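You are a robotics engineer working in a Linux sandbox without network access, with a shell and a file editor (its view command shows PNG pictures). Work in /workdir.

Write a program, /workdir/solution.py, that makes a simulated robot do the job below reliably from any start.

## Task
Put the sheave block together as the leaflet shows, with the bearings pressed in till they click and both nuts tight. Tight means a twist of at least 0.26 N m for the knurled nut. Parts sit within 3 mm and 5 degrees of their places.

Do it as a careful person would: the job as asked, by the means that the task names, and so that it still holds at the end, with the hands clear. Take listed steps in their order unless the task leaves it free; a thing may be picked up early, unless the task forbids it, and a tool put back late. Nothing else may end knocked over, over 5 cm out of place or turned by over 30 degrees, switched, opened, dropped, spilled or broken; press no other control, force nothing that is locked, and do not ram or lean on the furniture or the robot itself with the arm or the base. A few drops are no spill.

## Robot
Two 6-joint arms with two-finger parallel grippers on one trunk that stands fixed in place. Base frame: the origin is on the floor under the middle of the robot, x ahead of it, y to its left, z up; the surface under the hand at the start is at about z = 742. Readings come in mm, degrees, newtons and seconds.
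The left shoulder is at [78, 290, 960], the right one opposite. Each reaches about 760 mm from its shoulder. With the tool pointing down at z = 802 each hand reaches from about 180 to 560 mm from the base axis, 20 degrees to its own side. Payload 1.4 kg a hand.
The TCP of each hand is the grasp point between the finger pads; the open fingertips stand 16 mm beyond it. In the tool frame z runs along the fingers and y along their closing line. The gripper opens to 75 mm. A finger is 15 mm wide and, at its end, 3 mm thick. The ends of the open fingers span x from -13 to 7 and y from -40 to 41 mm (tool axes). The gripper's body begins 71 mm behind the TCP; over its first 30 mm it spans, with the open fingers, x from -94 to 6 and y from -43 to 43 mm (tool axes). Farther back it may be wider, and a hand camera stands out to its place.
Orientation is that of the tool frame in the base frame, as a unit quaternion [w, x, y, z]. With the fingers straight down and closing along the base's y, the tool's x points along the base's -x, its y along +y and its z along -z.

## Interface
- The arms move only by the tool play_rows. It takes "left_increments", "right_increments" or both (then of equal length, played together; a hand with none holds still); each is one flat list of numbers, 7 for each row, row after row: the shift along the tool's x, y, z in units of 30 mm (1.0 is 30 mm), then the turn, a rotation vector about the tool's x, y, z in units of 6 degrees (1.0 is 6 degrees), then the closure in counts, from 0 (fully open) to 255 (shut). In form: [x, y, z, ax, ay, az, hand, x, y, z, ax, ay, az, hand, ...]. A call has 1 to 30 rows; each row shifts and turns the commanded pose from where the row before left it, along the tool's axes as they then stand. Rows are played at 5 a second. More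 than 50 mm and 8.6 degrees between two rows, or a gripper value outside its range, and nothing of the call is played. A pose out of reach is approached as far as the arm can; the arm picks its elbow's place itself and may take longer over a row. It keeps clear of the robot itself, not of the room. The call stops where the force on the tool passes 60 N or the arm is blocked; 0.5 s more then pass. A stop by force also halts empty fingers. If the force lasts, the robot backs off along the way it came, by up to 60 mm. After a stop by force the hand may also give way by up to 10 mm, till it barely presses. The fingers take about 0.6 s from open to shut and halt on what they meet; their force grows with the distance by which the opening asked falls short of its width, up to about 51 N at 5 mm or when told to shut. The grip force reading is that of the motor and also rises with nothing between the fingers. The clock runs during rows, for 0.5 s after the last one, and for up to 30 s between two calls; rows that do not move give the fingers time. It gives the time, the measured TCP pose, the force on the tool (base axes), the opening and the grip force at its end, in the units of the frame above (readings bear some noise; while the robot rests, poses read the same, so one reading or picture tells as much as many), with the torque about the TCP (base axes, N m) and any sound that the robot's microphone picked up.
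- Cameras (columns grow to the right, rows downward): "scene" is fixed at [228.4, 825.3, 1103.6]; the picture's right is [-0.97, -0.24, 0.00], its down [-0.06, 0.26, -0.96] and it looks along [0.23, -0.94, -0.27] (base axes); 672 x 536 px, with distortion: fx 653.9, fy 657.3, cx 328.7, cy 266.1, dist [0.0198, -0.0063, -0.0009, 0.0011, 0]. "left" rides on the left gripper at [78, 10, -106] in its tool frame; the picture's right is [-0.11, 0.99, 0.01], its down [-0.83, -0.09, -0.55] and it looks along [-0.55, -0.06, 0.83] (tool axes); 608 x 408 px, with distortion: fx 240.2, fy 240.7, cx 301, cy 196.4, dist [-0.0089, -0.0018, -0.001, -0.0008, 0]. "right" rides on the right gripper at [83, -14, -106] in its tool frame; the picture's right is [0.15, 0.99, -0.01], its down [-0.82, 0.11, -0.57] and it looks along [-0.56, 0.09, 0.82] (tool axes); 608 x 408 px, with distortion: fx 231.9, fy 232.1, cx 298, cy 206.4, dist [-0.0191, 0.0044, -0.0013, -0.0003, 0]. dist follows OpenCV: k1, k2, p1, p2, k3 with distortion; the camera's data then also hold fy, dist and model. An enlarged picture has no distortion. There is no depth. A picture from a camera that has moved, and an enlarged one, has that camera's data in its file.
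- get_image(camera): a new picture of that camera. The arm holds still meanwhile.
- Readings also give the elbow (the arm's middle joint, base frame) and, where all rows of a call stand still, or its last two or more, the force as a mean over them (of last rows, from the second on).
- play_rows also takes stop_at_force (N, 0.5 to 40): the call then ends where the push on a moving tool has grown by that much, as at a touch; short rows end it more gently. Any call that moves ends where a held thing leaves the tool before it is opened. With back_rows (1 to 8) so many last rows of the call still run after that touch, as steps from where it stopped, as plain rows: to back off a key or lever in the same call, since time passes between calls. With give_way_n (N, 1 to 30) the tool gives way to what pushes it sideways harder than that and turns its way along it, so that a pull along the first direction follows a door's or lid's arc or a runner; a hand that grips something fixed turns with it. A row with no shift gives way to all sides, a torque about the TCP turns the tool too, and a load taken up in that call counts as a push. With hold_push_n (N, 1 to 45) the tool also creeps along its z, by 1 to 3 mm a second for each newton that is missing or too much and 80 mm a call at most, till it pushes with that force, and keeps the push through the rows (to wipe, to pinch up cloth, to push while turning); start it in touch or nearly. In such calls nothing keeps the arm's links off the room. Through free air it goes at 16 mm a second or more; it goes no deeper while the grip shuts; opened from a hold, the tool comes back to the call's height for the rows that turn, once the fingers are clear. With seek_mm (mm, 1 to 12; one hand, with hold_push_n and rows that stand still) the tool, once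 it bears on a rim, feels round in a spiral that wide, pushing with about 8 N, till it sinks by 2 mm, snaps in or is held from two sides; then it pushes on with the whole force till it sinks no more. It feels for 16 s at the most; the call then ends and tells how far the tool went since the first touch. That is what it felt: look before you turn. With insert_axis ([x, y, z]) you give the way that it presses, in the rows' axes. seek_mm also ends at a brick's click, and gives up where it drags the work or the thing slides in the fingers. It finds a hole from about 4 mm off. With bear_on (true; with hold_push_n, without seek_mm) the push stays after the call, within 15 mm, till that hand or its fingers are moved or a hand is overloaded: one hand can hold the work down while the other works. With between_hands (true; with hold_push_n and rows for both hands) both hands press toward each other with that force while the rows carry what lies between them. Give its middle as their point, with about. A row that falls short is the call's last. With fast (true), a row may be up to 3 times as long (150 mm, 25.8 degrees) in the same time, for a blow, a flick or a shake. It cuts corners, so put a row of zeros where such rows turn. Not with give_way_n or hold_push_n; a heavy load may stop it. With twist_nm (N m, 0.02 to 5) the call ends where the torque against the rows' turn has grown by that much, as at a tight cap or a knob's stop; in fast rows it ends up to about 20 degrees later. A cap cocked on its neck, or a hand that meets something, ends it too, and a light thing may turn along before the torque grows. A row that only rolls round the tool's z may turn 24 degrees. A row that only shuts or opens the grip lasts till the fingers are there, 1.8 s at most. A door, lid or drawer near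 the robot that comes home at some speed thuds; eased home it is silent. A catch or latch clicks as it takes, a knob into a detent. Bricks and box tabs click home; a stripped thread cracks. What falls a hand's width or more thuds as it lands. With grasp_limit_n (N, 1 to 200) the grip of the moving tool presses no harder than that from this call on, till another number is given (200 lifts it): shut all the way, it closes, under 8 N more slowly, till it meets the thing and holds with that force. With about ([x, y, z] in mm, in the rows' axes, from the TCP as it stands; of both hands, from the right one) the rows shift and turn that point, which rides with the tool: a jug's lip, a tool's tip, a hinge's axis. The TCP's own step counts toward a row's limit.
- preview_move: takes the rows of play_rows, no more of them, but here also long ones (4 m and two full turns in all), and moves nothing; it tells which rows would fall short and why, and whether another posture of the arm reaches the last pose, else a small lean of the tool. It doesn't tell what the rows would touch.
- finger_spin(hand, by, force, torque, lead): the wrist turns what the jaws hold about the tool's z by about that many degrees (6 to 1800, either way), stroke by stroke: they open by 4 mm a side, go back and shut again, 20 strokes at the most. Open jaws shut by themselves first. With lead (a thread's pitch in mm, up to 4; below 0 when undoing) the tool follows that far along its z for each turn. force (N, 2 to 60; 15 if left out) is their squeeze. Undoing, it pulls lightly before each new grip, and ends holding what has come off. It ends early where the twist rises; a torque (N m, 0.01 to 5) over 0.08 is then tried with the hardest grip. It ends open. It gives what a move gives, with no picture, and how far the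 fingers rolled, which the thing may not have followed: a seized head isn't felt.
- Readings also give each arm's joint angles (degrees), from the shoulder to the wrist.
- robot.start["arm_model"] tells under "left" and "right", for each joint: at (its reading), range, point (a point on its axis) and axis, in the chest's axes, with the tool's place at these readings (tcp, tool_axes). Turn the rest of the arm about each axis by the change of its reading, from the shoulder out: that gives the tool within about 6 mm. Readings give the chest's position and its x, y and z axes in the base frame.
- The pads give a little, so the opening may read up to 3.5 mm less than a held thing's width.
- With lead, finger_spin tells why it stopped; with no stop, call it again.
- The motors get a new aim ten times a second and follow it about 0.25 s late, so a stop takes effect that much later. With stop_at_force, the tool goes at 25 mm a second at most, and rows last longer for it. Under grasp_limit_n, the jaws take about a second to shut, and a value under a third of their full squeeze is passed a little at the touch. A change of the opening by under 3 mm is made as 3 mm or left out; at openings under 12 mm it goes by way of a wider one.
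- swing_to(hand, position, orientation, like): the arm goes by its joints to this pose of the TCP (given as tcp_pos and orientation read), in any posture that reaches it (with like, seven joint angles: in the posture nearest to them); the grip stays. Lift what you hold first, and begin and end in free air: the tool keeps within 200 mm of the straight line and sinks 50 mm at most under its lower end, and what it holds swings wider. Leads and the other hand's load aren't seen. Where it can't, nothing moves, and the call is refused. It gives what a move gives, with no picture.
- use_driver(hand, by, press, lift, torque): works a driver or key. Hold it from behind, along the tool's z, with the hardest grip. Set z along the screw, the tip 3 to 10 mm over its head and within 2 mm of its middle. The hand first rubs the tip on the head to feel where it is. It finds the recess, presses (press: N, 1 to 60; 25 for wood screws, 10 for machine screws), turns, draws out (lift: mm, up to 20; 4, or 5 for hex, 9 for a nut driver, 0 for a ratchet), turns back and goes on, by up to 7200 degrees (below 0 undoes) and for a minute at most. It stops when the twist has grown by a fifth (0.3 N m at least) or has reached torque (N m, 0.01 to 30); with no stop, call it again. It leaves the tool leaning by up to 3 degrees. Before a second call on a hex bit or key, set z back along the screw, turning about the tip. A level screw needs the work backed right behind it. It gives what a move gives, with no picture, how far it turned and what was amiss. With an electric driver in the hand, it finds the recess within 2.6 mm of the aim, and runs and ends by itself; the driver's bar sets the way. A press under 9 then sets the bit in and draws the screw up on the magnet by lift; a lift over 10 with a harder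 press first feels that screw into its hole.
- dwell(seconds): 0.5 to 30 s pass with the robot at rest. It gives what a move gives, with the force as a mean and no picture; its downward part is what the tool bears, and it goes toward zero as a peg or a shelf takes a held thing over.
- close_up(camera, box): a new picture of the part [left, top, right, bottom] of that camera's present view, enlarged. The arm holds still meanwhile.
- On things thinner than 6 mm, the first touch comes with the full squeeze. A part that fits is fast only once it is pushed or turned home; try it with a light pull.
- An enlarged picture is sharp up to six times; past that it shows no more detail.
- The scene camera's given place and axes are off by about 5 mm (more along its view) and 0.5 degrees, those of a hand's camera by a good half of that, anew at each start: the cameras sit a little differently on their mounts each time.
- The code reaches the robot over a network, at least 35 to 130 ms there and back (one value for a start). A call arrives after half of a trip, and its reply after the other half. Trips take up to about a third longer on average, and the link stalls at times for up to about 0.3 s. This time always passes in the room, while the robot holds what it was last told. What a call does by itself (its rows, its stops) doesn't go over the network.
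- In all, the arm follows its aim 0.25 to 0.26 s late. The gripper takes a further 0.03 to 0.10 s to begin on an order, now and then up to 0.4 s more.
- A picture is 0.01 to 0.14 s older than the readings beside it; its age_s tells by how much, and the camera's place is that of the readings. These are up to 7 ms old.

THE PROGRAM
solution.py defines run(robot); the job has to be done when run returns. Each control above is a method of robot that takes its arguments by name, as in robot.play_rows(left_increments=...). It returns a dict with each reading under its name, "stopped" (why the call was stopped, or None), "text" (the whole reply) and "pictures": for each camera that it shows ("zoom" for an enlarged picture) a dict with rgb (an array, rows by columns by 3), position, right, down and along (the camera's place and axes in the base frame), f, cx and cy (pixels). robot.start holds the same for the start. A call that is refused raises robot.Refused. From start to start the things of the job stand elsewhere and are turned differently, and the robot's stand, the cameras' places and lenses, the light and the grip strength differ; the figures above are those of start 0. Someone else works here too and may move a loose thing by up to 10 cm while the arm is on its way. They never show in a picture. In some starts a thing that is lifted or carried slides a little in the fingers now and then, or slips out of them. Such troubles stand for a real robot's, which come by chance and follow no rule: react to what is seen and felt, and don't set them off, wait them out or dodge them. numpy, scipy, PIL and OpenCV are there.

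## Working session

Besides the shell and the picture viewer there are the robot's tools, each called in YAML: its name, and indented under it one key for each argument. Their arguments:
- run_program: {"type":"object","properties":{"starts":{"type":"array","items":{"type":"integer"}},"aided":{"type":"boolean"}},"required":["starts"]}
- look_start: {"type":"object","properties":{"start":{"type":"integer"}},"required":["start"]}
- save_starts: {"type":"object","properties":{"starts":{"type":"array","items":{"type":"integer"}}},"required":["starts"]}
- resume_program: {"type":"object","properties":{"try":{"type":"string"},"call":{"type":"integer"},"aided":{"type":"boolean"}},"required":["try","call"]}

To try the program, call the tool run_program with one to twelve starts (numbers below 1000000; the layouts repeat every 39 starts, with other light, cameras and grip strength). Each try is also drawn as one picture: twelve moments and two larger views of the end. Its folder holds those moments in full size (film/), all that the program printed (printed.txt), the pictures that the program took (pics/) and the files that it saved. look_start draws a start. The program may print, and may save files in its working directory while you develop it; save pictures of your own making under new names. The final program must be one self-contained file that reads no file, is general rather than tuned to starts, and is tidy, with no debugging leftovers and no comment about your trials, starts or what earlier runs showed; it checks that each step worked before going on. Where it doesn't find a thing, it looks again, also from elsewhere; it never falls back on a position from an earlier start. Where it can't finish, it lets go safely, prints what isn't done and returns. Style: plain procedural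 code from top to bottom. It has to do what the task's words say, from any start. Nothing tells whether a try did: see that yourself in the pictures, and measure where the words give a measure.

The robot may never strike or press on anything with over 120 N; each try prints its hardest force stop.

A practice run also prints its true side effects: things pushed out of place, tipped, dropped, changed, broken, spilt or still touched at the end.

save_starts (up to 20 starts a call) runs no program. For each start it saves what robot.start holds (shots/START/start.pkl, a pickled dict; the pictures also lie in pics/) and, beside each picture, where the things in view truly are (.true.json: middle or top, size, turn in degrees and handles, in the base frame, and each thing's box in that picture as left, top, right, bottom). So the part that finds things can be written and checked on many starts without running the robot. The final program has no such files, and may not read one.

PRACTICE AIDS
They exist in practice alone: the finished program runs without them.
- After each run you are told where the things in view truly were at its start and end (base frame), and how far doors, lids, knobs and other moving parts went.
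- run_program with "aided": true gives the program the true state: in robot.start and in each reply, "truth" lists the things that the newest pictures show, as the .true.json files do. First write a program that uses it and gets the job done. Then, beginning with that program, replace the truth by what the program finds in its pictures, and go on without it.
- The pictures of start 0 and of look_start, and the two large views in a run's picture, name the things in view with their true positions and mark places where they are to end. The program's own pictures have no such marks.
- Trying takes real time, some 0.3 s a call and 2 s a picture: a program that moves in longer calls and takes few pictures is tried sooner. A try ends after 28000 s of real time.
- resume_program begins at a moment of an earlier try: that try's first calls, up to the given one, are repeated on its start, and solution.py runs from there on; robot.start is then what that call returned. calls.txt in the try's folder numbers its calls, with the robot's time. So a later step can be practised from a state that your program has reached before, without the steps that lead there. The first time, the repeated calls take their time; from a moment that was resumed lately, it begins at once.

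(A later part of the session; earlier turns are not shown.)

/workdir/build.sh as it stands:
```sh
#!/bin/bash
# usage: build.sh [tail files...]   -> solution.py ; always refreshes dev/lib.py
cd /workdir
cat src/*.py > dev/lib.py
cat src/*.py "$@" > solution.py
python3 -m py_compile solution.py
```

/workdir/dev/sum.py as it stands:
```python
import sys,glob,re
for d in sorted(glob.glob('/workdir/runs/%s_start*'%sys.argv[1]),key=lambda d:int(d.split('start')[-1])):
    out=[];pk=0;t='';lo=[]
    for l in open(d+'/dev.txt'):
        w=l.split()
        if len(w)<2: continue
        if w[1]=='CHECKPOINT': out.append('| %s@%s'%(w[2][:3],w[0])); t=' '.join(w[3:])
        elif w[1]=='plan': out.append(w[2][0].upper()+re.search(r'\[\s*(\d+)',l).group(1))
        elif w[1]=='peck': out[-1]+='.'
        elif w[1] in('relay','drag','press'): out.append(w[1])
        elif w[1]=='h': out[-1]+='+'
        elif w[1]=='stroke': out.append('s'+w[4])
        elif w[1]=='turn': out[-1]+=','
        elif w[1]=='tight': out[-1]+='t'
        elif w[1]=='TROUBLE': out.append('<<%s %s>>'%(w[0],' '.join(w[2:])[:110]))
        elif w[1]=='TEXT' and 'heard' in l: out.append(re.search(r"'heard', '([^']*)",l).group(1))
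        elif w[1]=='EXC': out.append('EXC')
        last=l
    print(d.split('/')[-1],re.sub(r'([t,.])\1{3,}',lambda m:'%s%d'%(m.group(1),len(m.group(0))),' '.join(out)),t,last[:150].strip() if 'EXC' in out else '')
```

run_program:
  starts: [283,284,285,287,293,277,280,286]

```text
start 283: the program ran to its end; ended at 1572 s after 1350 calls; force stops 0; side effects: none; picture: runs/040_start283/film.png
truly, at the start (base frame, mm): pulley wall plate middle [543.0, -27.0, 775.0], turned -84.0 degrees; cover plate middle [394.0, -23.0, 753.0], turned 95.0 degrees; steel pillar middle [353.0, 132.0, 762.0], turned -122.0 degrees; brass spacer middle [417.0, 217.0, 744.0], turned -167.0 degrees; brass spacer middle [469.0, 42.0, 744.0], turned -140.0 degrees; pulley sheave middle [457.0, -426.0, 748.0], turned -60.0 degrees; keeper roller middle [485.0, -148.0, 761.0], turned 124.0 degrees; thick washer middle [509.0, 255.0, 756.0], turned -72.0 degrees; brass spacer middle [367.0, 119.0, 744.0], turned -59.0 degrees; brass spacer middle [440.0, 172.0, 744.0], turned -14.0 degrees; pulley sheave middle [485.0, -302.0, 748.0], turned -16.0 degrees; keeper roller middle [463.0, 103.0, 761.0], turned 34.0 degrees; thick washer middle [510.0, 197.0, 756.0], turned -89.0 degrees; flanged bearing middle [382.0, -190.0, 747.0], turned 49.0 degrees; knurled nut middle [450.0, -249.0, 746.0], turned 179.0 degrees; flanged bearing middle [565.0, -318.0, 747.0], turned 88.0 degrees
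truly, at the end (base frame, mm): pulley wall plate middle [555.0, -28.0, 775.0], turned -73.0 degrees; cover plate middle [555.0, -27.0, 792.0], turned 107.0 degrees; steel pillar middle [555.0, -28.0, 768.0], turned -138.0 degrees; brass spacer middle [539.0, 24.0, 750.0], turned -154.0 degrees; brass spacer middle [570.0, -79.0, 750.0], turned -119.0 degrees; pulley sheave middle [539.0, 24.0, 764.0], turned 26.0 degrees; keeper roller middle [582.0, -118.0, 767.0], turned 136.0 degrees; thick washer middle [539.0, 24.0, 796.0], turned -66.0 degrees; brass spacer middle [570.0, -79.0, 785.0], turned -164.0 degrees; brass spacer middle [539.0, 24.0, 785.0], turned 13.0 degrees; pulley sheave middle [571.0, -79.0, 764.0], turned 50.0 degrees; keeper roller middle [528.0, 62.0, 767.0], turned 45.0 degrees; thick washer middle [571.0, -79.0, 796.0], turned -82.0 degrees; flanged bearing middle [539.0, 24.0, 772.0], turned 91.0 degrees; knurled nut middle [539.0, 24.0, 805.0], turned -140.0 degrees; knurled nut middle [571.0, -79.0, 805.0], turned -90.0 degrees
Attempt 1 at a spacer failed: the spacer is not where it was.
The sheave block is together: both bearings clicked and both nuts are tight.

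start 284: the program ran to its end; ended at 1640 s after 1332 calls; force stops 0; side effects: none; picture: runs/040_start284/film.png
truly, at the start (base frame, mm): pulley wall plate middle [500.0, 2.0, 779.0], turned -92.0 degrees; cover plate middle [398.0, -56.0, 757.0], turned -57.0 degrees; steel pillar middle [282.0, 244.0, 765.0], turned -176.0 degrees; brass spacer middle [376.0, 95.0, 748.0], turned 40.0 degrees; brass spacer middle [257.0, 111.0, 748.0], turned 59.0 degrees; pulley sheave middle [369.0, -353.0, 752.0], turned -69.0 degrees; keeper roller middle [386.0, 209.0, 765.0], turned 143.0 degrees; thick washer middle [463.0, 235.0, 760.0], turned -94.0 degrees; brass spacer middle [276.0, 197.0, 748.0], turned -126.0 degrees; brass spacer middle [415.0, -273.0, 748.0], turned 168.0 degrees; pulley sheave middle [518.0, -291.0, 752.0], turned 58.0 degrees; keeper roller middle [376.0, 163.0, 765.0], turned 29.0 degrees; thick washer middle [468.0, 179.0, 760.0], turned 91.0 degrees; flanged bearing middle [303.0, -350.0, 751.0], turned 45.0 degrees; knurled nut middle [304.0, 58.0, 750.0], turned -53.0 degrees; flanged bearing middle [318.0, 104.0, 751.0], turned -130.0 degrees
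truly, at the end (base frame, mm): pulley wall plate middle [498.0, 2.0, 779.0], turned -92.0 degrees; cover plate middle [498.0, 1.0, 796.0], turned -92.0 degrees; steel pillar middle [498.0, 2.0, 771.0], turned 151.0 degrees; brass spacer middle [499.0, 56.0, 754.0], turned 60.0 degrees; brass spacer middle [499.0, 56.0, 789.0], turned 92.0 degrees; pulley sheave middle [496.0, -52.0, 768.0], turned -11.0 degrees; keeper roller middle [501.0, 96.0, 771.0], turned 133.0 degrees; thick washer middle [499.0, 55.0, 799.0], turned -104.0 degrees; brass spacer middle [496.0, -52.0, 754.0], turned -147.0 degrees; pulley sheave middle [499.0, 55.0, 768.0], turned 103.0 degrees; keeper roller middle [495.0, -92.0, 771.0], turned 0.0 degrees; thick washer middle [497.0, -53.0, 800.0], turned 84.0 degrees; flanged bearing middle [496.0, -52.0, 776.0], turned 164.0 degrees; knurled nut middle [496.0, -52.0, 808.0], turned -79.0 degrees; flanged bearing middle [499.0, 55.0, 776.0], turned -84.0 degrees; knurled nut middle [499.0, 56.0, 808.0], turned 164.0 degrees
The sheave block is together: both bearings clicked and both nuts are tight.

start 285: the program ran to its end; ended at 1683 s after 1463 calls; force stops 0; side effects: none; picture: runs/040_start285/film.png
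truly, at the start (base frame, mm): pulley wall plate middle [487.0, 44.0, 781.0], turned 99.0 degrees; cover plate middle [333.0, -15.0, 759.0], turned -85.0 degrees; steel pillar middle [292.0, 208.0, 767.0], turned -152.0 degrees; brass spacer middle [300.0, 176.0, 750.0], turned -23.0 degrees; brass spacer middle [410.0, 324.0, 750.0], turned -88.0 degrees; pulley sheave middle [329.0, -371.0, 754.0], turned 102.0 degrees; keeper roller middle [381.0, 191.0, 767.0], turned 26.0 degrees; thick washer middle [484.0, 282.0, 762.0], turned -89.0 degrees; brass spacer middle [377.0, 372.0, 750.0], turned 1.0 degrees; brass spacer middle [408.0, 120.0, 750.0], turned 162.0 degrees; pulley sheave middle [445.0, -166.0, 754.0], turned -150.0 degrees; keeper roller middle [310.0, 250.0, 767.0], turned -169.0 degrees; thick washer middle [469.0, 227.0, 762.0], turned -100.0 degrees; flanged bearing middle [262.0, 51.0, 753.0], turned -148.0 degrees; knurled nut middle [347.0, -250.0, 752.0], turned -131.0 degrees; flanged bearing middle [506.0, -133.0, 753.0], turned 144.0 degrees
truly, at the end (base frame, mm): pulley wall plate middle [486.0, 46.0, 781.0], turned 99.0 degrees; cover plate middle [486.0, 45.0, 798.0], turned -81.0 degrees; steel pillar middle [486.0, 46.0, 773.0], turned -71.0 degrees; brass spacer middle [495.0, -8.0, 791.0], turned -76.0 degrees; brass spacer middle [494.0, -8.0, 756.0], turned -128.0 degrees; pulley sheave middle [495.0, -8.0, 770.0], turned -158.0 degrees; keeper roller middle [472.0, 139.0, 773.0], turned 23.0 degrees; thick washer middle [478.0, 99.0, 802.0], turned -83.0 degrees; brass spacer middle [478.0, 99.0, 791.0], turned 130.0 degrees; pulley sheave middle [478.0, 99.0, 770.0], turned -155.0 degrees; keeper roller middle [500.0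, -47.0, 773.0], turned 166.0 degrees; thick washer middle [495.0, -8.0, 802.0], turned -95.0 degrees; flanged bearing middle [478.0, 99.0, 778.0], turned -96.0 degrees; knurled nut middle [478.0, 99.0, 810.0], turned -93.0 degrees; knurled nut middle [494.0, -8.0, 810.0], turned -4.0 degrees; leaflet middle [477.0, 734.0, 877.0], turned 77.0 degrees
The sheave block is together: both bearings clicked and both nuts are tight.

start 287: the program ran to its end; ended at 1419 s after 1251 calls; force stops 0; side effects: none; picture: runs/040_start287/film.png
truly, at the start (base frame, mm): pulley wall plate middle [487.0, 38.0, 773.0], turned 84.0 degrees; cover plate middle [392.0, 16.0, 751.0], turned -79.0 degrees; steel pillar middle [423.0, 283.0, 760.0], turned 115.0 degrees; brass spacer middle [481.0, -296.0, 742.0], turned -46.0 degrees; brass spacer middle [515.0, 219.0, 742.0], turned -32.0 degrees; pulley sheave middle [519.0, -139.0, 746.0], turned -100.0 degrees; keeper roller middle [476.0, 335.0, 759.0], turned -55.0 degrees; thick washer middle [576.0, 364.0, 754.0], turned -90.0 degrees; brass spacer middle [418.0, 160.0, 742.0], turned -66.0 degrees; brass spacer middle [402.0, -248.0, 742.0], turned -11.0 degrees; pulley sheave middle [394.0, -157.0, 746.0], turned -165.0 degrees; keeper roller middle [477.0, 177.0, 759.0], turned 164.0 degrees; thick washer middle [569.0, 304.0, 754.0], turned -99.0 degrees; flanged bearing middle [322.0, 2.0, 745.0], turned -13.0 degrees; knurled nut middle [337.0, -140.0, 744.0], turned -115.0 degrees; flanged bearing middle [331.0, -89.0, 745.0], turned 88.0 degrees
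truly, at the end (base frame, mm): pulley wall plate middle [487.0, 38.0, 773.0], turned 84.0 degrees; cover plate middle [487.0, 38.0, 790.0], turned -96.0 degrees; steel pillar middle [486.0, 38.0, 766.0], turned 86.0 degrees; brass spacer middle [492.0, 92.0, 783.0], turned -31.0 degrees; pulley sheave middle [481.0, -15.0, 762.0], turned -75.0 degrees; keeper roller middle [497.0, 132.0, 765.0], turned -82.0 degrees; thick washer middle [481.0, -15.0, 794.0], turned -114.0 degrees; brass spacer middle [493.0, 92.0, 748.0], turned -61.0 degrees; brass spacer middle [481.0, -15.0, 783.0], turned 13.0 degrees; pulley sheave middle [493.0, 92.0, 762.0], turned -176.0 degrees; keeper roller middle [476.0, -55.0, 765.0], turned 143.0 degrees; thick washer middle [492.0, 92.0, 794.0], turned -115.0 degrees; flanged bearing middle [481.0, -15.0, 770.0], turned -35.0 degrees; knurled nut middle [481.0, -15.0, 803.0], turned -112.0 degrees; flanged bearing middle [493.0, 92.0, 770.0], turned 108.0 degrees; knurled nut middle [493.0, 92.0, 803.0], turned -130.0 degrees
While pressing a bearing in, the left arm stopped: stopped in row 12 (left hand): the arm was blocked; the commanded pose is now the measured one.
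While pressing a bearing in, the right arm stopped: stopped in row 12 (right hand): the arm was blocked; the commanded pose is now the measured one.
The sheave block is together: both bearings clicked and both nuts are tight.

start 293: the program ran to its end; ended at 1404 s after 1191 calls; force stops 0; side effects: none; picture: runs/040_start293/film.png
truly, at the start (base frame, mm): pulley wall plate middle [502.0, -14.0, 780.0], turned -116.0 degrees; cover plate middle [337.0, -3.0, 758.0], turned -93.0 degrees; steel pillar middle [438.0, 168.0, 767.0], turned 53.0 degrees; brass spacer middle [412.0, 67.0, 749.0], turned 80.0 degrees; brass spacer middle [301.0, -285.0, 749.0], turned 82.0 degrees; pulley sheave middle [381.0, -224.0, 753.0], turned 62.0 degrees; keeper roller middle [382.0, 119.0, 766.0], turned 16.0 degrees; thick washer middle [529.0, 273.0, 761.0], turned 102.0 degrees; brass spacer middle [354.0, 255.0, 749.0], turned -50.0 degrees; brass spacer middle [363.0, 389.0, 749.0], turned -36.0 degrees; pulley sheave middle [440.0, -341.0, 753.0], turned -29.0 degrees; keeper roller middle [410.0, 261.0, 766.0], turned 25.0 degrees; thick washer middle [523.0, 217.0, 761.0], turned 95.0 degrees; flanged bearing middle [290.0, -143.0, 752.0], turned -126.0 degrees; knurled nut middle [439.0, -152.0, 751.0], turned -119.0 degrees; flanged bearing middle [354.0, -361.0, 752.0], turned 82.0 degrees
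truly, at the end (base frame, mm): pulley wall plate middle [499.0, -13.0, 780.0], turned -117.0 degrees; cover plate middle [499.0, -14.0, 797.0], turned -117.0 degrees; steel pillar middle [499.0, -13.0, 773.0], turned 35.0 degrees; brass spacer middle [474.0, -61.0, 755.0], turned 62.0 degrees; brass spacer middle [475.0, -61.0, 790.0], turned 77.0 degrees; pulley sheave middle [475.0, -61.0, 769.0], turned 62.0 degrees; keeper roller middle [456.0, -97.0, 772.0], turned -9.0 degrees; thick washer middle [524.0, 35.0, 801.0], turned 75.0 degrees; brass spacer middle [524.0, 35.0, 790.0], turned -73.0 degrees; pulley sheave middle [524.0, 35.0, 769.0], turned 13.0 degrees; keeper roller middle [542.0, 71.0, 772.0], turned 4.0 degrees; thick washer middle [475.0, -61.0, 801.0], turned 63.0 degrees; flanged bearing middle [524.0, 35.0, 777.0], turned -97.0 degrees; knurled nut middle [475.0, -61.0, 810.0], turned -140.0 degrees; flanged bearing middle [475.0, -61.0, 777.0], turned 123.0 degrees; knurled nut middle [524.0, 35.0, 810.0], turned -101.0 degrees
While pressing a bearing in, the left arm stopped: stopped in row 12 (left hand): the arm was blocked; the commanded pose is now the measured one.
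The sheave block is together: both bearings clicked and both nuts are tight.

start 277: the program ran to its end; ended at 1675 s after 1596 calls; force stops 0; side effects: none; picture: runs/040_start277/film.png
truly, at the start (base frame, mm): pulley wall plate middle [448.0, -403.0, 773.0], turned -70.0 degrees; cover plate middle [323.0, -405.0, 751.0], turned 92.0 degrees; steel pillar middle [259.0, -359.0, 760.0], turned -1.0 degrees; brass spacer middle [411.0, 40.0, 742.0], turned -83.0 degrees; brass spacer middle [455.0, -575.0, 742.0], turned 108.0 degrees; pulley sheave middle [425.0, -824.0, 746.0], turned 169.0 degrees; keeper roller middle [365.0, -216.0, 759.0], turned -58.0 degrees; thick washer middle [457.0, -107.0, 754.0], turned -111.0 degrees; brass spacer middle [374.0, -594.0, 742.0], turned 94.0 degrees; brass spacer middle [509.0, -369.0, 742.0], turned 149.0 degrees; pulley sheave middle [456.0, -632.0, 746.0], turned 174.0 degrees; keeper roller middle [429.0, -262.0, 759.0], turned 165.0 degrees; thick washer middle [438.0, -160.0, 754.0], turned 84.0 degrees; flanged bearing middle [323.0, -251.0, 745.0], turned 36.0 degrees; knurled nut middle [335.0, -767.0, 744.0], turned 114.0 degrees; flanged bearing middle [409.0, -580.0, 745.0], turned 75.0 degrees
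truly, at the end (base frame, mm): pulley wall plate middle [448.0, -403.0, 773.0], turned -70.0 degrees; cover plate middle [448.0, -403.0, 790.0], turned 111.0 degrees; steel pillar middle [447.0, -402.0, 766.0], turned 56.0 degrees; pulley sheave middle [467.0, -453.0, 762.0], turned 173.0 degrees; keeper roller middle [481.0, -490.0, 765.0], turned -98.0 degrees; pulley sheave middle [429.0, -352.0, 762.0], turned -172.0 degrees; keeper roller middle [415.0, -315.0, 765.0], turned 154.0 degrees; flanged bearing middle [467.0, -453.0, 770.0], turned -22.0 degrees; knurled nut middle [467.0, -453.0, 803.0], turned 153.0 degrees; flanged bearing middle [429.0, -352.0, 770.0], turned 87.0 degrees; knurled nut middle [429.0, -352.0, 803.0], turned -166.0 degrees; cover rest middle [325.0, -400.0, 743.0], turned -88.0 degrees; leaflet middle [395.0, 314.0, 870.0], turned 91.0 degrees
Attempt 1 at a sheave failed: the right arm stopped: stopped in row 6 (right hand): the held thing left the tool; the commanded pose is now the measured one.
Attempt 2 at a sheave failed: the sheave is not where it was.
The sheave block is together: both bearings clicked and both nuts are tight.

start 280: the program ran to its end; ended at 1607 s after 1540 calls; force stops 0; side effects: none; picture: runs/040_start280/film.png
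truly, at the start (base frame, mm): pulley wall plate middle [528.0, -78.0, 769.0], turned -103.0 degrees; cover plate middle [381.0, -153.0, 747.0], turned 93.0 degrees; steel pillar middle [461.0, 96.0, 756.0], turned 38.0 degrees; brass spacer middle [469.0, 58.0, 738.0], turned -138.0 degrees; brass spacer middle [363.0, -450.0, 738.0], turned -178.0 degrees; pulley sheave middle [573.0, -279.0, 742.0], turned 168.0 degrees; keeper roller middle [388.0, 266.0, 755.0], turned -38.0 degrees; thick washer middle [549.0, 218.0, 750.0], turned -85.0 degrees; brass spacer middle [471.0, 240.0, 738.0], turned 56.0 degrees; brass spacer middle [596.0, -102.0, 738.0], turned 109.0 degrees; pulley sheave middle [406.0, -349.0, 742.0], turned -58.0 degrees; keeper roller middle [416.0, 117.0, 755.0], turned -78.0 degrees; thick washer middle [544.0, 154.0, 750.0], turned -91.0 degrees; flanged bearing middle [539.0, -325.0, 741.0], turned 173.0 degrees; knurled nut middle [491.0, -449.0, 740.0], turned -157.0 degrees; flanged bearing middle [445.0, 6.0, 741.0], turned -40.0 degrees
truly, at the end (base frame, mm): pulley wall plate middle [499.0, -103.0, 769.0], turned -98.0 degrees; cover plate middle [500.0, -103.0, 786.0], turned 82.0 degrees; steel pillar middle [500.0, -103.0, 762.0], turned 18.0 degrees; brass spacer middle [491.0, -157.0, 779.0], turned 158.0 degrees; brass spacer middle [491.0, -157.0, 744.0], turned -147.0 degrees; pulley sheave middle [507.0, -50.0, 758.0], turned -146.0 degrees; keeper roller middle [513.0, -11.0, 761.0], turned -65.0 degrees; thick washer middle [466.0, 261.0, 744.0], turned 160.0 degrees; brass spacer middle [507.0, -50.0, 779.0], turned 7.0 degrees; brass spacer middle [507.0, -50.0, 744.0], turned 145.0 degrees; pulley sheave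 middle [491.0, -157.0, 758.0], turned -8.0 degrees; keeper roller middle [485.0, -197.0, 761.0], turned -113.0 degrees; thick washer middle [508.0, -50.0, 790.0], turned -101.0 degrees; flanged bearing middle [491.0, -157.0, 766.0], turned -157.0 degrees; knurled nut middle [491.0, -449.0, 740.0], turned -157.0 degrees; flanged bearing middle [507.0, -50.0, 766.0], turned -21.0 degrees
Attempt 1 at a washer failed: the washer has left the fingers.
Attempt 2 at a washer failed: the washer is not on its post.
Attempt 3 at a washer failed: the washer is not on its post.
Attempt 4 at a washer failed: the washer is not on its post.
Attempt 5 at a washer failed: the washer is not on its post.
Attempt 6 at a washer failed: the washer is not on its post.
Attempt 7 at a washer failed: the washer is not on its post.
Attempt 8 at a washer failed: the washer is not on its post.
Not finished, as a washer could not be fitted in 8 attempts. Still to be fitted: 1 x washer, 2 x nut.

start 286: the program ran to its end; ended at 1481 s after 1179 calls; force stops 0; side effects: none; picture: runs/040_start286/film.png
truly, at the start (base frame, mm): pulley wall plate middle [575.0, -10.0, 773.0], turned -97.0 degrees; cover plate middle [432.0, -11.0, 750.0], turned 87.0 degrees; steel pillar middle [491.0, 350.0, 759.0], turned -67.0 degrees; brass spacer middle [438.0, 201.0, 741.0], turned 93.0 degrees; brass spacer middle [642.0, -52.0, 741.0], turned -27.0 degrees; pulley sheave middle [503.0, -223.0, 745.0], turned -106.0 degrees; keeper roller middle [499.0, 21.0, 759.0], turned 108.0 degrees; thick washer middle [571.0, 238.0, 754.0], turned -84.0 degrees; brass spacer middle [498.0, 177.0, 741.0], turned -75.0 degrees; brass spacer middle [436.0, -176.0, 741.0], turned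 17.0 degrees; pulley sheave middle [570.0, -359.0, 745.0], turned 166.0 degrees; keeper roller middle [650.0, 74.0, 759.0], turned 8.0 degrees; thick washer middle [577.0, 179.0, 754.0], turned -84.0 degrees; flanged bearing middle [541.0, 327.0, 744.0], turned 142.0 degrees; knurled nut middle [614.0, -183.0, 743.0], turned 35.0 degrees; flanged bearing middle [359.0, -311.0, 744.0], turned -55.0 degrees
truly, at the end (base frame, mm): pulley wall plate middle [566.0, -35.0, 773.0], turned -98.0 degrees; cover plate middle [567.0, -35.0, 790.0], turned 83.0 degrees; steel pillar middle [567.0, -35.0, 765.0], turned -103.0 degrees; brass spacer middle [574.0, 18.0, 782.0], turned 101.0 degrees; brass spacer middle [559.0, -89.0, 782.0], turned -21.0 degrees; pulley sheave middle [559.0, -89.0, 761.0], turned -61.0 degrees; keeper roller middle [554.0, -128.0, 765.0], turned 88.0 degrees; thick washer middle [574.0, 18.0, 793.0], turned -94.0 degrees; brass spacer middle [574.0, 18.0, 747.0], turned -97.0 degrees; brass spacer middle [559.0, -89.0, 747.0], turned 4.0 degrees; pulley sheave middle [574.0, 18.0, 761.0], turned -126.0 degrees; keeper roller middle [579.0, 58.0, 765.0], turned 3.0 degrees; thick washer middle [559.0, -89.0, 793.0], turned -104.0 degrees; flanged bearing middle [574.0, 18.0, 769.0], turned 149.0 degrees; knurled nut middle [573.0, 19.0, 802.0], turned 40.0 degrees; flanged bearing middle [559.0, -89.0, 769.0], turned -17.0 degrees
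The sheave block is together: both bearings clicked and both nuts are tight.
```

View /workdir/runs/040_start280/film.png

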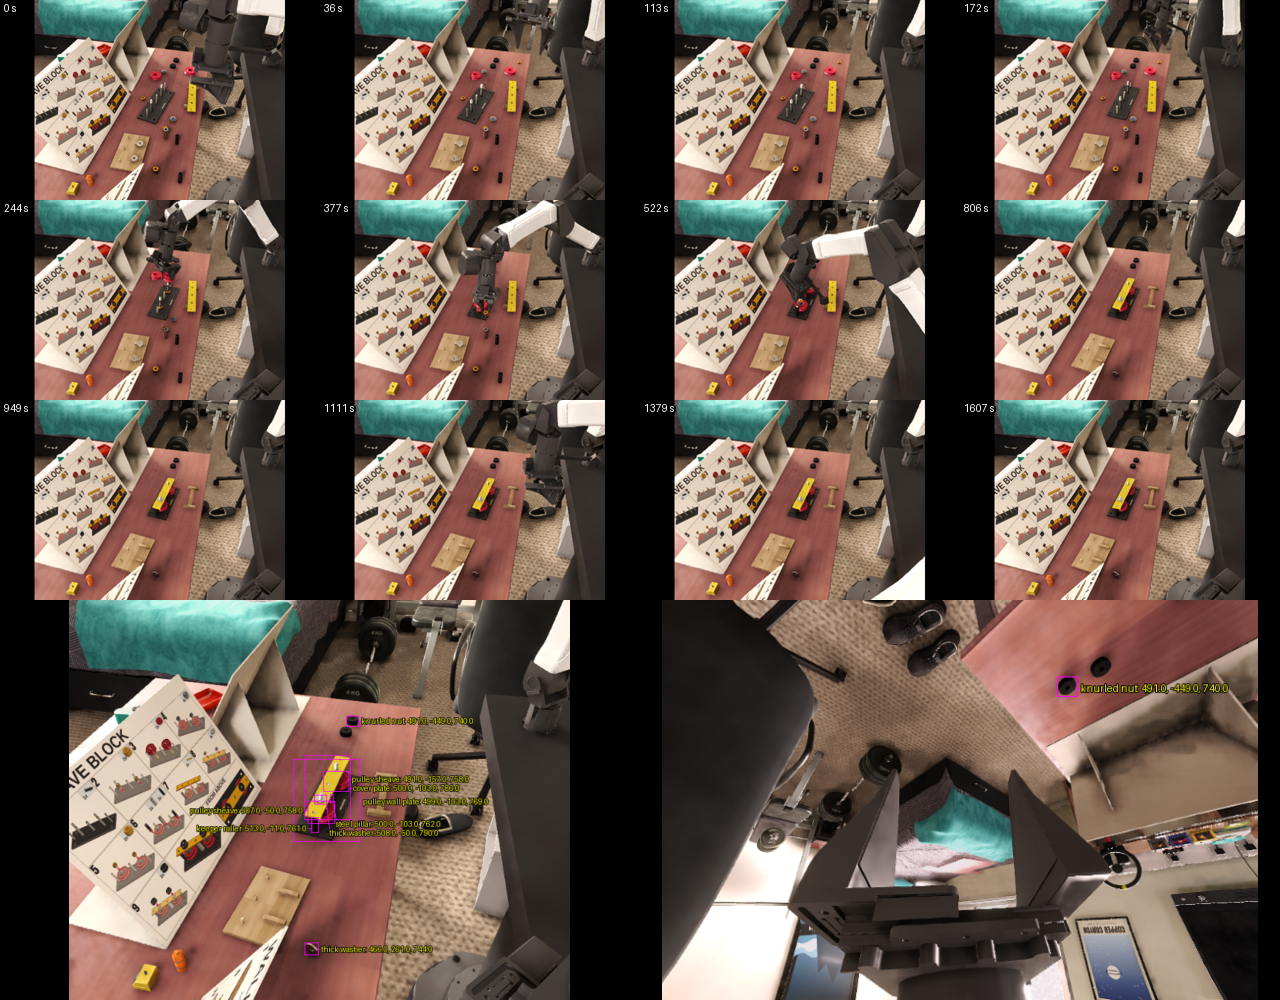

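```bash
cd /workdir; ls runs/040_start280; ls runs/040_start280/pics | wc -l; head -c 1200 runs/040_start280/calls.txt; echo; grep -n -i "left the\|thud\|stopped" runs/040_start280/calls.txt | cut -c1-200 | head
```

```text
calls.txt
film
film.png
pics
printed.txt
solution.py
1882
1 1.0 s swing_to
2 3.0 s play_rows
3 4.0 s swing_to
4 5.7 s play_rows
5 8.3 s play_rows
6 8.4 s close_up
7 8.5 s close_up
8 8.6 s close_up
9 8.7 s close_up
10 8.8 s close_up
11 8.9 s close_up
12 9.1 s get_image
13 9.2 s close_up
14 11.8 s play_rows
15 11.9 s get_image
16 12.2 s close_up
17 14.2 s play_rows
18 14.3 s get_image
19 14.5 s close_up
20 17.5 s play_rows
21 17.6 s close_up
22 17.7 s close_up
23 17.8 s close_up
24 18.0 s close_up
25 18.1 s close_up
26 18.2 s close_up
27 18.3 s get_image
28 18.5 s close_up
29 21.4 s play_rows
30 21.5 s get_image
31 21.8 s close_up
32 24.0 s play_rows
33 24.1 s close_up
34 24.3 s close_up
35 24.4 s close_up
36 24.5 s close_up
37 24.6 s close_up
38 24.7 s close_up
39 24.8 s get_image
40 25.0 s close_up
41 26.7 s play_rows
42 26.8 s get_image
43 27.0 s close_up
44 29.2 s play_rows
45 29.3 s get_image
46 29.5 s close_up
47 32.2 s play_rows
48 32.3 s close_up
49 32.4 s close_up
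50 32.5 s close_up
51 32.7 s close_up
52 32.8 s close_up
53 32.9 s close_up
54 33.0 s get_image
55 33.3 s close_up
56 35.9 s play_rows
57 36.0 s get_image
58 36.3 s close_up
59 38.3 s play_rows
60 38.4 s get_image
61 38.6 s close_up
62 41.6 s play_rows
63 41.8 s close_up
```

```bash
cd /workdir && awk '$2>735 && $2<815' runs/040_start280/calls.txt | awk '{printf "%s:%s:%s ", $1,$2,substr($4,1,2)}'; echo; ls runs/040_start280/pics | grep png | sed -n '200,204p'; cat dev/show.py; ls runs/040_start280/film
```

```text
612:740.5:pl 613:747.2:pl 614:748.2:pl 615:749.0:sw 616:749.1:cl 617:749.3:cl 618:750.7:pl 619:751.7:pl 620:758.2:pl 621:763.7:pl 622:764.5:sw 623:764.6:cl 624:764.7:cl 625:764.9:cl 626:765.0:cl 627:765.1:cl 628:765.2:cl 629:767.8:pl 630:768.6:sw 631:768.7:cl 632:768.8:cl 633:769.0:cl 634:769.1:cl 635:769.2:cl 636:769.3:cl 637:772.1:pl 638:773.0:sw 639:773.1:cl 640:773.2:cl 641:773.3:cl 642:773.4:cl 643:773.5:cl 644:773.6:cl 645:776.7:pl 646:782.6:pl 647:783.4:sw 648:783.5:cl 649:783.6:cl 650:783.7:cl 651:783.8:cl 652:784.0:cl 653:784.1:cl 654:786.7:pl 655:787.5:sw 656:787.6:cl 657:787.8:cl 658:787.9:cl 659:788.0:cl 660:788.1:cl 661:788.2:cl 662:791.0:pl 663:791.9:sw 664:792.0:cl 665:792.1:cl 666:792.2:cl 667:792.3:cl 668:792.4:cl 669:792.5:cl 670:805.7:pl 671:808.3:pl 672:809.1:sw 673:809.2:cl 674:809.4:cl 675:809.5:cl 676:809.6:cl 677:809.7:cl 678:809.8:cl 679:812.2:pl 680:813.0:sw 681:813.2:cl 682:813.3:cl 683:813.4:cl 684:813.5:cl 685:813.6:cl 686:813.7:cl 
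1176_zoom.png
1179_zoom.png
1180_zoom.png
1181_zoom.png
1182_zoom.png
from load import *
import sys
ims=[]
for a in sys.argv[1:]:
    r,ns=a.split(':'); ns=list(map(int,ns.split(','))); run=glob.glob('runs/'+r.replace('_','_start'))[0]
    ck=pickle.load(open(run+'/log.pkl','rb')); n0=ck[0].get('n0',0)
    for f in fits(run,n0):
        if f['n'] in ns: ims.append(overlay(f['view'],f['thing'],f['pose'],f['things'],1))
montage("a",ims,2 if len(ims)<5 else 3,.75 if len(ims)<5 else .62)
00_0s.png
01_36s.png
02_113s.png
03_172s.png
04_244s.png
05_377s.png
06_522s.png
07_806s.png
08_949s.png
09_1111s.png
10_1379s.png
11_1607s.png
```

```bash
cd /workdir && ls runs/040_start280/pics | grep png | sort -n | awk -F_ '$1>=595 && $1<=740' | tr '\n' ' ' | sed 's/_zoom.png//g'; cat > dev/mont.py <<'EOF'
import sys, glob, cv2, numpy as np
run=glob.glob('runs/'+sys.argv[1].replace('_','_start'))[0]; ims=[]
for n in sys.argv[2].split(','):
    f=glob.glob(f'{run}/pics/{int(n):03d}_*.png')[0]; im=cv2.resize(cv2.imread(f),(456,306)); cv2.putText(im,n,(5,20),0,.7,(0,255,255),2); ims.append(im)
while len(ims)%3: ims.append(0*ims[0])
cv2.imwrite('v/a.png',np.vstack([np.hstack(ims[i:i+3]) for i in range(0,len(ims),3)]))
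EOF
awk '$2>715 && $2<750' runs/040_start280/calls.txt | awk '{printf "%s:%s:%s ", $1,$2,substr($4,1,2)}'; cat runs/040_start280/pics/616_zoom.json
```

```text
595 596 597 598 599 602 603 604 605 606 607 611 612 613 614 615 616 619 620 621 622 623 624 627 628 629 630 631 632 635 636 637 638 639 640 643 644 645 646 647 648 652 653 654 655 656 657 662 663 670 671 672 673 674 675 678 679 680 681 682 683 686 687 688 689 690 691 695 696 697 698 699 700 703 704 705 706 707 708 711 712 713 714 715 716 721 722 723 724 725 726 729 730 731 732 733 734 737 738 739 740 604:716.5:pl 605:717.3:sw 606:717.5:cl 607:717.6:cl 608:717.7:cl 609:717.8:cl 610:717.9:cl 611:718.0:cl 612:740.5:pl 613:747.2:pl 614:748.2:pl 615:749.0:sw 616:749.1:cl 617:749.3:cl {"position": [257.7, -577.7, 1037.6], "right": [0.883, 0.469, 0.0171], "down": [0.2809, -0.5572, 0.7814], "along": [0.376, -0.6852, -0.6238], "f": 549.8, "cx": -179.6, "cy": 246.3, "age_s": 0.027}
```

```bash
cd /workdir && awk '$2>610 && $2<700' runs/040_start280/calls.txt | awk '{printf "%s:%s:%s ", $1,$2,substr($4,1,2)}'; echo; ls runs/040_start280/pics | grep png | sort -n | awk -F_ '$1>=520 && $1<=596' | tr '\n' ' ' | sed 's/_zoom.png//g'; echo; sed -n '1,12p' runs/040_start280/calls.txt | tr '\n' ' '; ls runs/040_start280/pics | grep png | sort -n | head -12 | tr '\n' ' '; tail -1 runs/040_start280/calls.txt;  ls runs/040_start280/pics | grep png | sort -n | tail -1
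```

```text
469:611.8:pl 470:613.0:pl 471:614.0:pl 472:619.0:pl 473:624.4:pl 474:625.2:sw 475:625.3:cl 476:625.4:cl 477:625.6:cl 478:625.7:cl 479:625.9:cl 480:626.0:cl 481:628.7:pl 482:629.5:sw 483:629.6:cl 484:629.7:cl 485:629.8:cl 486:629.9:cl 487:630.0:cl 488:630.2:cl 489:633.0:pl 490:633.8:sw 491:633.9:cl 492:634.0:cl 493:634.1:cl 494:634.2:cl 495:634.3:cl 496:634.4:cl 497:636.7:pl 498:642.4:pl 499:643.2:sw 500:643.4:cl 501:643.5:cl 502:643.6:cl 503:643.7:cl 504:643.8:cl 505:644.0:cl 506:646.6:pl 507:647.4:sw 508:647.5:cl 509:647.6:cl 510:647.8:cl 511:647.9:cl 512:648.0:cl 513:648.1:cl 514:651.1:pl 515:651.9:sw 516:652.0:cl 517:652.2:cl 518:652.3:cl 519:652.4:cl 520:652.5:cl 521:652.6:cl 522:664.7:pl 523:667.5:pl 524:668.3:sw 525:668.4:cl 526:668.5:cl 527:668.8:cl 528:668.9:cl 529:669.0:cl 530:669.1:cl 531:671.5:pl 532:672.3:sw 533:672.4:cl 534:672.5:cl 535:672.7:cl 536:672.8:cl 537:672.9:cl 538:673.0:cl 539:675.7:pl 540:676.5:sw 541:676.7:cl 542:676.8:cl 543:676.9:cl 544:677.0:cl 545:677.1:cl 546:677.2:cl 547:680.5:pl 548:681.3:sw 549:681.4:cl 550:681.6:cl 551:681.7:cl 552:681.8:cl 553:681.9:cl 554:682.0:cl 555:684.9:pl 556:685.7:sw 557:685.8:cl 558:685.9:cl 559:686.0:cl 560:686.1:cl 561:686.2:cl 562:686.3:cl 563:692.6:pl 564:695.4:pl 565:696.2:sw 566:696.3:cl 567:696.5:cl 568:696.6:cl 569:696.7:cl 570:696.8:cl 571:696.9:cl 572:699.5:pl 
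520 521 522 523 526 527 528 529 530 531 534 535 536 537 538 539 543 544 545 546 547 548 552 553 554 555 556 557 560 561 562 563 564 565 569 570 571 572 573 574 577 578 579 580 581 582 585 586 587 588 589 590 594 595 596 
1 1.0 s swing_to 2 3.0 s play_rows 3 4.0 s swing_to 4 5.7 s play_rows 5 8.3 s play_rows 6 8.4 s close_up 7 8.5 s close_up 8 8.6 s close_up 9 8.7 s close_up 10 8.8 s close_up 11 8.9 s close_up 12 9.1 s get_image 000_left.png 000_right.png 000_scene.png 007_zoom.png 008_zoom.png 009_zoom.png 010_zoom.png 011_zoom.png 012_zoom.png 013_left.png 014_zoom.png 017_left.png 1540 1607.1 s play_rows
1597_zoom.png
```

```bash
cd /workdir && awk '$2>572 && $2<615' runs/040_start280/calls.txt | awk '{printf "%s:%s:%s ", $1,$2,substr($4,1,2)}'; echo; ls runs/040_start280/pics | grep png | sort -n | awk -F_ '$1>=455 && $1<=510' | tr '\n' ' ' | sed 's/_zoom.png//g'
```

```text
439:575.2:pl 440:580.0:pl 441:580.8:sw 442:580.9:cl 443:583.0:pl 444:583.1:cl 445:584.4:pl 446:585.5:pl 447:586.5:pl 448:587.5:pl 449:589.6:pl 450:589.7:cl 451:592.3:pl 452:593.1:sw 453:593.2:cl 454:593.5:cl 455:594.4:sw 456:596.8:pl 457:597.8:pl 458:599.2:pl 459:600.8:pl 460:600.9:cl 461:601.2:cl 462:604.4:pl 463:605.2:sw 464:605.3:cl 465:607.4:pl 466:607.5:cl 467:608.8:pl 468:609.8:pl 469:611.8:pl 470:613.0:pl 471:614.0:pl 
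458 461 464 465 471 472 478 479 484 486 492 495 496 502 503 506 508 
```

```bash
cd /workdir && python3 dev/mont.py 040_280 484,486,492,506,508,520 && ls runs/040_start280/pics | grep png | sort -n | awk -F_ '$1>=508 && $1<=521' | tr '\n' ' '
```

```text
508_zoom.png 518_zoom.png 519_zoom.png 520_zoom.png 521_zoom.png 
```

View /workdir/v/a.png

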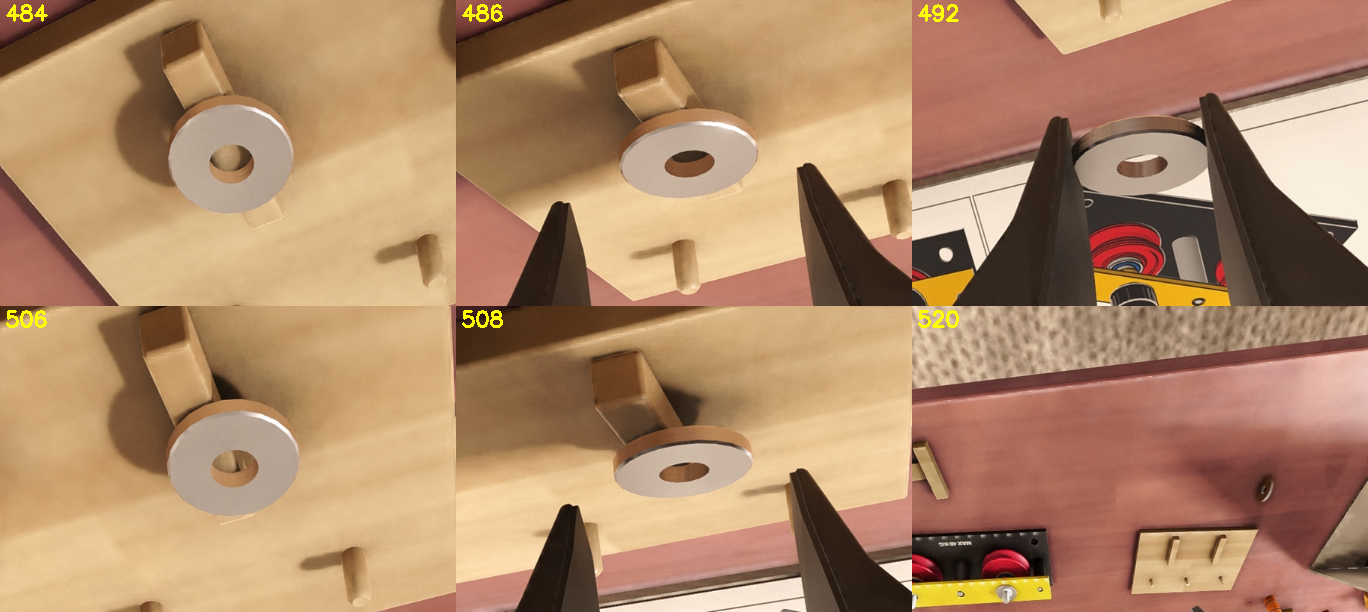

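```bash
cd /workdir && ./build.sh dev/tail_log.py && cat dev/s.sh && grep -n "#D" src/60_hands.py | cut -c1-220
```

```text
#!/bin/bash
python3 /workdir/dev/sum.py $1 | sed -E 's/ [a-z]{3}@[0-9]+ [LR][0-9]+\.{1,3}( press snap\+?)? \|//g; s/stopped: stopped in row [0-9]+ \([a-z ]+\)//g; s/; the commanded[a-z ]*//g' | cut -c1-900
62:        trace("settle", turn("z", -hand_angles(goal)[0]) @ miss)  #D
72:    trace("shut", arm["gap"], job["reply"][arm["name"] + "_gripper_force"])  #D
170:    frame = turn("z", -plan["put"])  #D
191:        trace("peck", frame @ held_offset(job, plan) - top * UP, frame @ job["reply"][arm["name"] + "_ft_force"])  #D
196:        trace("miss", frame @ spots[odds.argmax()], yaw / DEG, frame @ held_offset(job, plan) - top * UP, frame @ thing["pose"][:3, 2] / DEG)  #D
203:        trace("lower", level, frame @ held_offset(job, plan), frame @ job["reply"][arm["name"] + "_ft_force"])  #D
```

run_program:
  starts: [280]
  aided: true

```text
start 280: the program ran to its end; ended at 1663 s after 1497 calls; force stops 0; side effects: none; picture: runs/041_start280/film.png
truly, at the start (base frame, mm): pulley wall plate middle [528.0, -78.0, 769.0], turned -103.0 degrees; cover plate middle [381.0, -153.0, 747.0], turned 93.0 degrees; steel pillar middle [461.0, 96.0, 756.0], turned 38.0 degrees; brass spacer middle [469.0, 58.0, 738.0], turned -138.0 degrees; brass spacer middle [363.0, -450.0, 738.0], turned -178.0 degrees; pulley sheave middle [573.0, -279.0, 742.0], turned 168.0 degrees; keeper roller middle [388.0, 266.0, 755.0], turned -38.0 degrees; thick washer middle [549.0, 218.0, 750.0], turned -85.0 degrees; brass spacer middle [471.0, 240.0, 738.0], turned 56.0 degrees; brass spacer middle [596.0, -102.0, 738.0], turned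 109.0 degrees; pulley sheave middle [406.0, -349.0, 742.0], turned -58.0 degrees; keeper roller middle [416.0, 117.0, 755.0], turned -78.0 degrees; thick washer middle [544.0, 154.0, 750.0], turned -91.0 degrees; flanged bearing middle [539.0, -325.0, 741.0], turned 173.0 degrees; knurled nut middle [491.0, -449.0, 740.0], turned -157.0 degrees; flanged bearing middle [445.0, 6.0, 741.0], turned -40.0 degrees
truly, at the end (base frame, mm): pulley wall plate middle [492.0, -101.0, 769.0], turned -98.0 degrees; cover plate middle [493.0, -101.0, 786.0], turned 82.0 degrees; steel pillar middle [493.0, -100.0, 762.0], turned 16.0 degrees; brass spacer middle [485.0, -154.0, 779.0], turned 168.0 degrees; brass spacer middle [484.0, -154.0, 744.0], turned -147.0 degrees; pulley sheave middle [500.0, -47.0, 758.0], turned -146.0 degrees; keeper roller middle [506.0, -7.0, 761.0], turned -70.0 degrees; thick washer middle [500.0, -47.0, 790.0], turned -104.0 degrees; brass spacer middle [500.0, -47.0, 779.0], turned 5.0 degrees; brass spacer middle [500.0, -47.0, 744.0], turned 127.0 degrees; pulley sheave middle [485.0, -154.0, 758.0], turned -3.0 degrees; keeper roller middle [479.0, -194.0, 761.0], turned -114.0 degrees; thick washer middle [485.0, -154.0, 790.0], turned -128.0 degrees; knurled nut middle [500.0, -47.0, 799.0], turned -108.0 degrees; flanged bearing middle [500.0, -47.0, 766.0], turned 1.0 degrees; knurled nut middle [484.0, -154.0, 799.0], turned 26.0 degrees
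The sheave block is together: both bearings clicked and both nuts are tight.
```

```bash
cd /workdir && grep -n -A14 "CHECKPOINT washer" runs/041_start280/dev.txt | cut -c1-150 | head -44; cat > solution.py <<'EOF'
import cv2, numpy as np
def run(robot):
    s=robot.start
    print({k:v for k,v in s.items() if k.startswith('left_') and 'elbow' not in k})
    r=robot.close_up(camera='left',box=[230,130,380,230])
    cv2.imwrite('probe.png',r['pictures']['zoom']['rgb'][...,::-1])
    print([ (t['centre'],t.get('foot_top_z')) for t in r.get('truth',[]) if 'washer' in t['name']])
EOF
```

```text
208:432 CHECKPOINT washer t=551 real=480 mb=244 cpu=48
209-432 plan left 3.32 [ 31.    -9.37 -28.18] 0
210-436 look washer share 0.81 [-0.46  0.35 -0.15 -0.   -0.01 -0.  ]
211-438 look washer share 0.82 [-0.26  0.43 -0.15 -0.01 -0.02  0.  ]
212-439 settle [-3.01 -0.46 -0.81]
213-440 settle [-1.22 -0.43 -0.29]
214-441 shut 22.5 13.1
215-443 held washer share 0.91 [ 1.46 -0.04  0.13  0.02 -0.48 -0.  ]
216-446 look plate share 0.71 [ 0.73  0.38 -0.53  0.05 -0.02  0.19]
217-447 held washer share 0.89 [-0.15  0.    0.11 -0.06 -0.11  0.  ]
218-449 peck [ 0.9   0.87 -9.94] [ 1.45 -0.59  1.4 ]
219-450 lower 59 [ 0.74  0.59 58.59] [-3.94  1.63  1.5 ]
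220-453 look plate share 0.72 [-0.78  0.1   0.25  0.14 -0.06 -0.  ]
221-454 seat washer share 0.85 [ 0.24 -0.14 -0.52 -0.48  0.3  -0.  ]
222:454 CHECKPOINT washer t=583 real=512 mb=244 cpu=49
223-454 plan right 6.18 [44.   43.16  8.11] 0
224-459 look washer share 0.86 [-1.59  1.39 -0.51  0.01 -0.   -0.  ]
225-461 look washer share 0.77 [ 0.5  -0.33 -0.53 -0.   -0.01  0.  ]
226-462 settle [0.14 0.53 0.7 ]
227-463 shut 23.2 14.7
228-465 held washer share 0.79 [-0.7  -0.05  0.5  -0.02  0.02 -0.  ]
229-468 look plate share 0.65 [-0.01 -0.71  0.04  0.05  0.43 -0.19]
230-469 held washer share 0.80 [-0.55 -0.03  0.11  0.06  0.12  0.  ]
231-471 peck [ -0.87   0.66 -12.46] [0.01 0.1  2.6 ]
232-472 lower 59 [ 0.06  0.51 58.35] [-5.87 -2.19  2.4 ]
233-475 look plate share 0.68 [0.23 0.41 0.33 0.08 0.11 0.05]
234-476 seat washer share 0.84 [-0.19 -0.2  -0.21 -0.46 -0.22 -0.  ]
235-476 CHECKPOINT nut t=617 real=544 mb=244 cpu=50
236-476 plan right 0.47 [ 14.   -10.97  18.18] 0
```

resume_program:
  try: "040_start280"
  call: 468
  aided: true

```text
start 280: the program ran to its end; ended at 610 s after 1 calls; force stops 0; side effects: tp board is still touched; tp washer0 is still touched; picture: runs/042_start280/film.png
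truly, at the start (base frame, mm): pulley wall plate middle [528.0, -78.0, 769.0], turned -103.0 degrees; cover plate middle [381.0, -153.0, 747.0], turned 93.0 degrees; steel pillar middle [461.0, 96.0, 756.0], turned 38.0 degrees; brass spacer middle [469.0, 58.0, 738.0], turned -138.0 degrees; brass spacer middle [363.0, -450.0, 738.0], turned -178.0 degrees; pulley sheave middle [573.0, -279.0, 742.0], turned 168.0 degrees; keeper roller middle [388.0, 266.0, 755.0], turned -38.0 degrees; thick washer middle [549.0, 218.0, 750.0], turned -85.0 degrees; brass spacer middle [471.0, 240.0, 738.0], turned 56.0 degrees; brass spacer middle [596.0, -102.0, 738.0], turned 109.0 degrees; pulley sheave middle [406.0, -349.0, 742.0], turned -58.0 degrees; keeper roller middle [416.0, 117.0, 755.0], turned -78.0 degrees; thick washer middle [544.0, 154.0, 750.0], turned -91.0 degrees; flanged bearing middle [539.0, -325.0, 741.0], turned 173.0 degrees; knurled nut middle [491.0, -449.0, 740.0], turned -157.0 degrees; flanged bearing middle [445.0, 6.0, 741.0], turned -40.0 degrees
truly, at the end (base frame, mm): pulley wall plate middle [499.0, -103.0, 769.0], turned -98.0 degrees; cover plate middle [500.0, -103.0, 786.0], turned 82.0 degrees; steel pillar middle [500.0, -103.0, 762.0], turned 18.0 degrees; brass spacer middle [491.0, -157.0, 779.0], turned 158.0 degrees; brass spacer middle [491.0, -157.0, 744.0], turned -147.0 degrees; pulley sheave middle [507.0, -50.0, 758.0], turned -146.0 degrees; keeper roller middle [513.0, -11.0, 761.0], turned -65.0 degrees; thick washer middle [551.0, 220.0, 751.0], turned -56.0 degrees; brass spacer middle [507.0, -50.0, 779.0], turned 7.0 degrees; pulley sheave middle [491.0, -157.0, 758.0], turned -8.0 degrees; keeper roller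 middle [485.0, -197.0, 761.0], turned -113.0 degrees; thick washer middle [508.0, -50.0, 790.0], turned -101.0 degrees; flanged bearing middle [491.0, -157.0, 766.0], turned -157.0 degrees; knurled nut middle [491.0, -449.0, 740.0], turned -157.0 degrees; flanged bearing middle [507.0, -50.0, 766.0], turned -21.0 degrees; knurled nut middle [500.0, -387.0, 740.0], turned -2.0 degrees
{'left_tcp_pos': [545.8, 220.4, 753.9], 'left_orientation': [0.323, 0.084, 0.942, -0.026], 'left_ft_force': [-2.2, 0.9, 0.7], 'left_moment': [-0.01, 0.0, -0.06], 'left_finger_gap': 20.6, 'left_gripper_force': 0.0, 'left_joint angles': [9.3, 43.8, 0.0, 105.5, -7.1, 89.8, -0.8]}
[([551.0, 221.0, 751.0], [737.0, 766.0]), ([508.0, -50.0, 790.0], [788.0, 792.0])]
```

```bash
cd /workdir && cp runs/042_start280/probe.png v/p468.png
```

```text
(no output)
```

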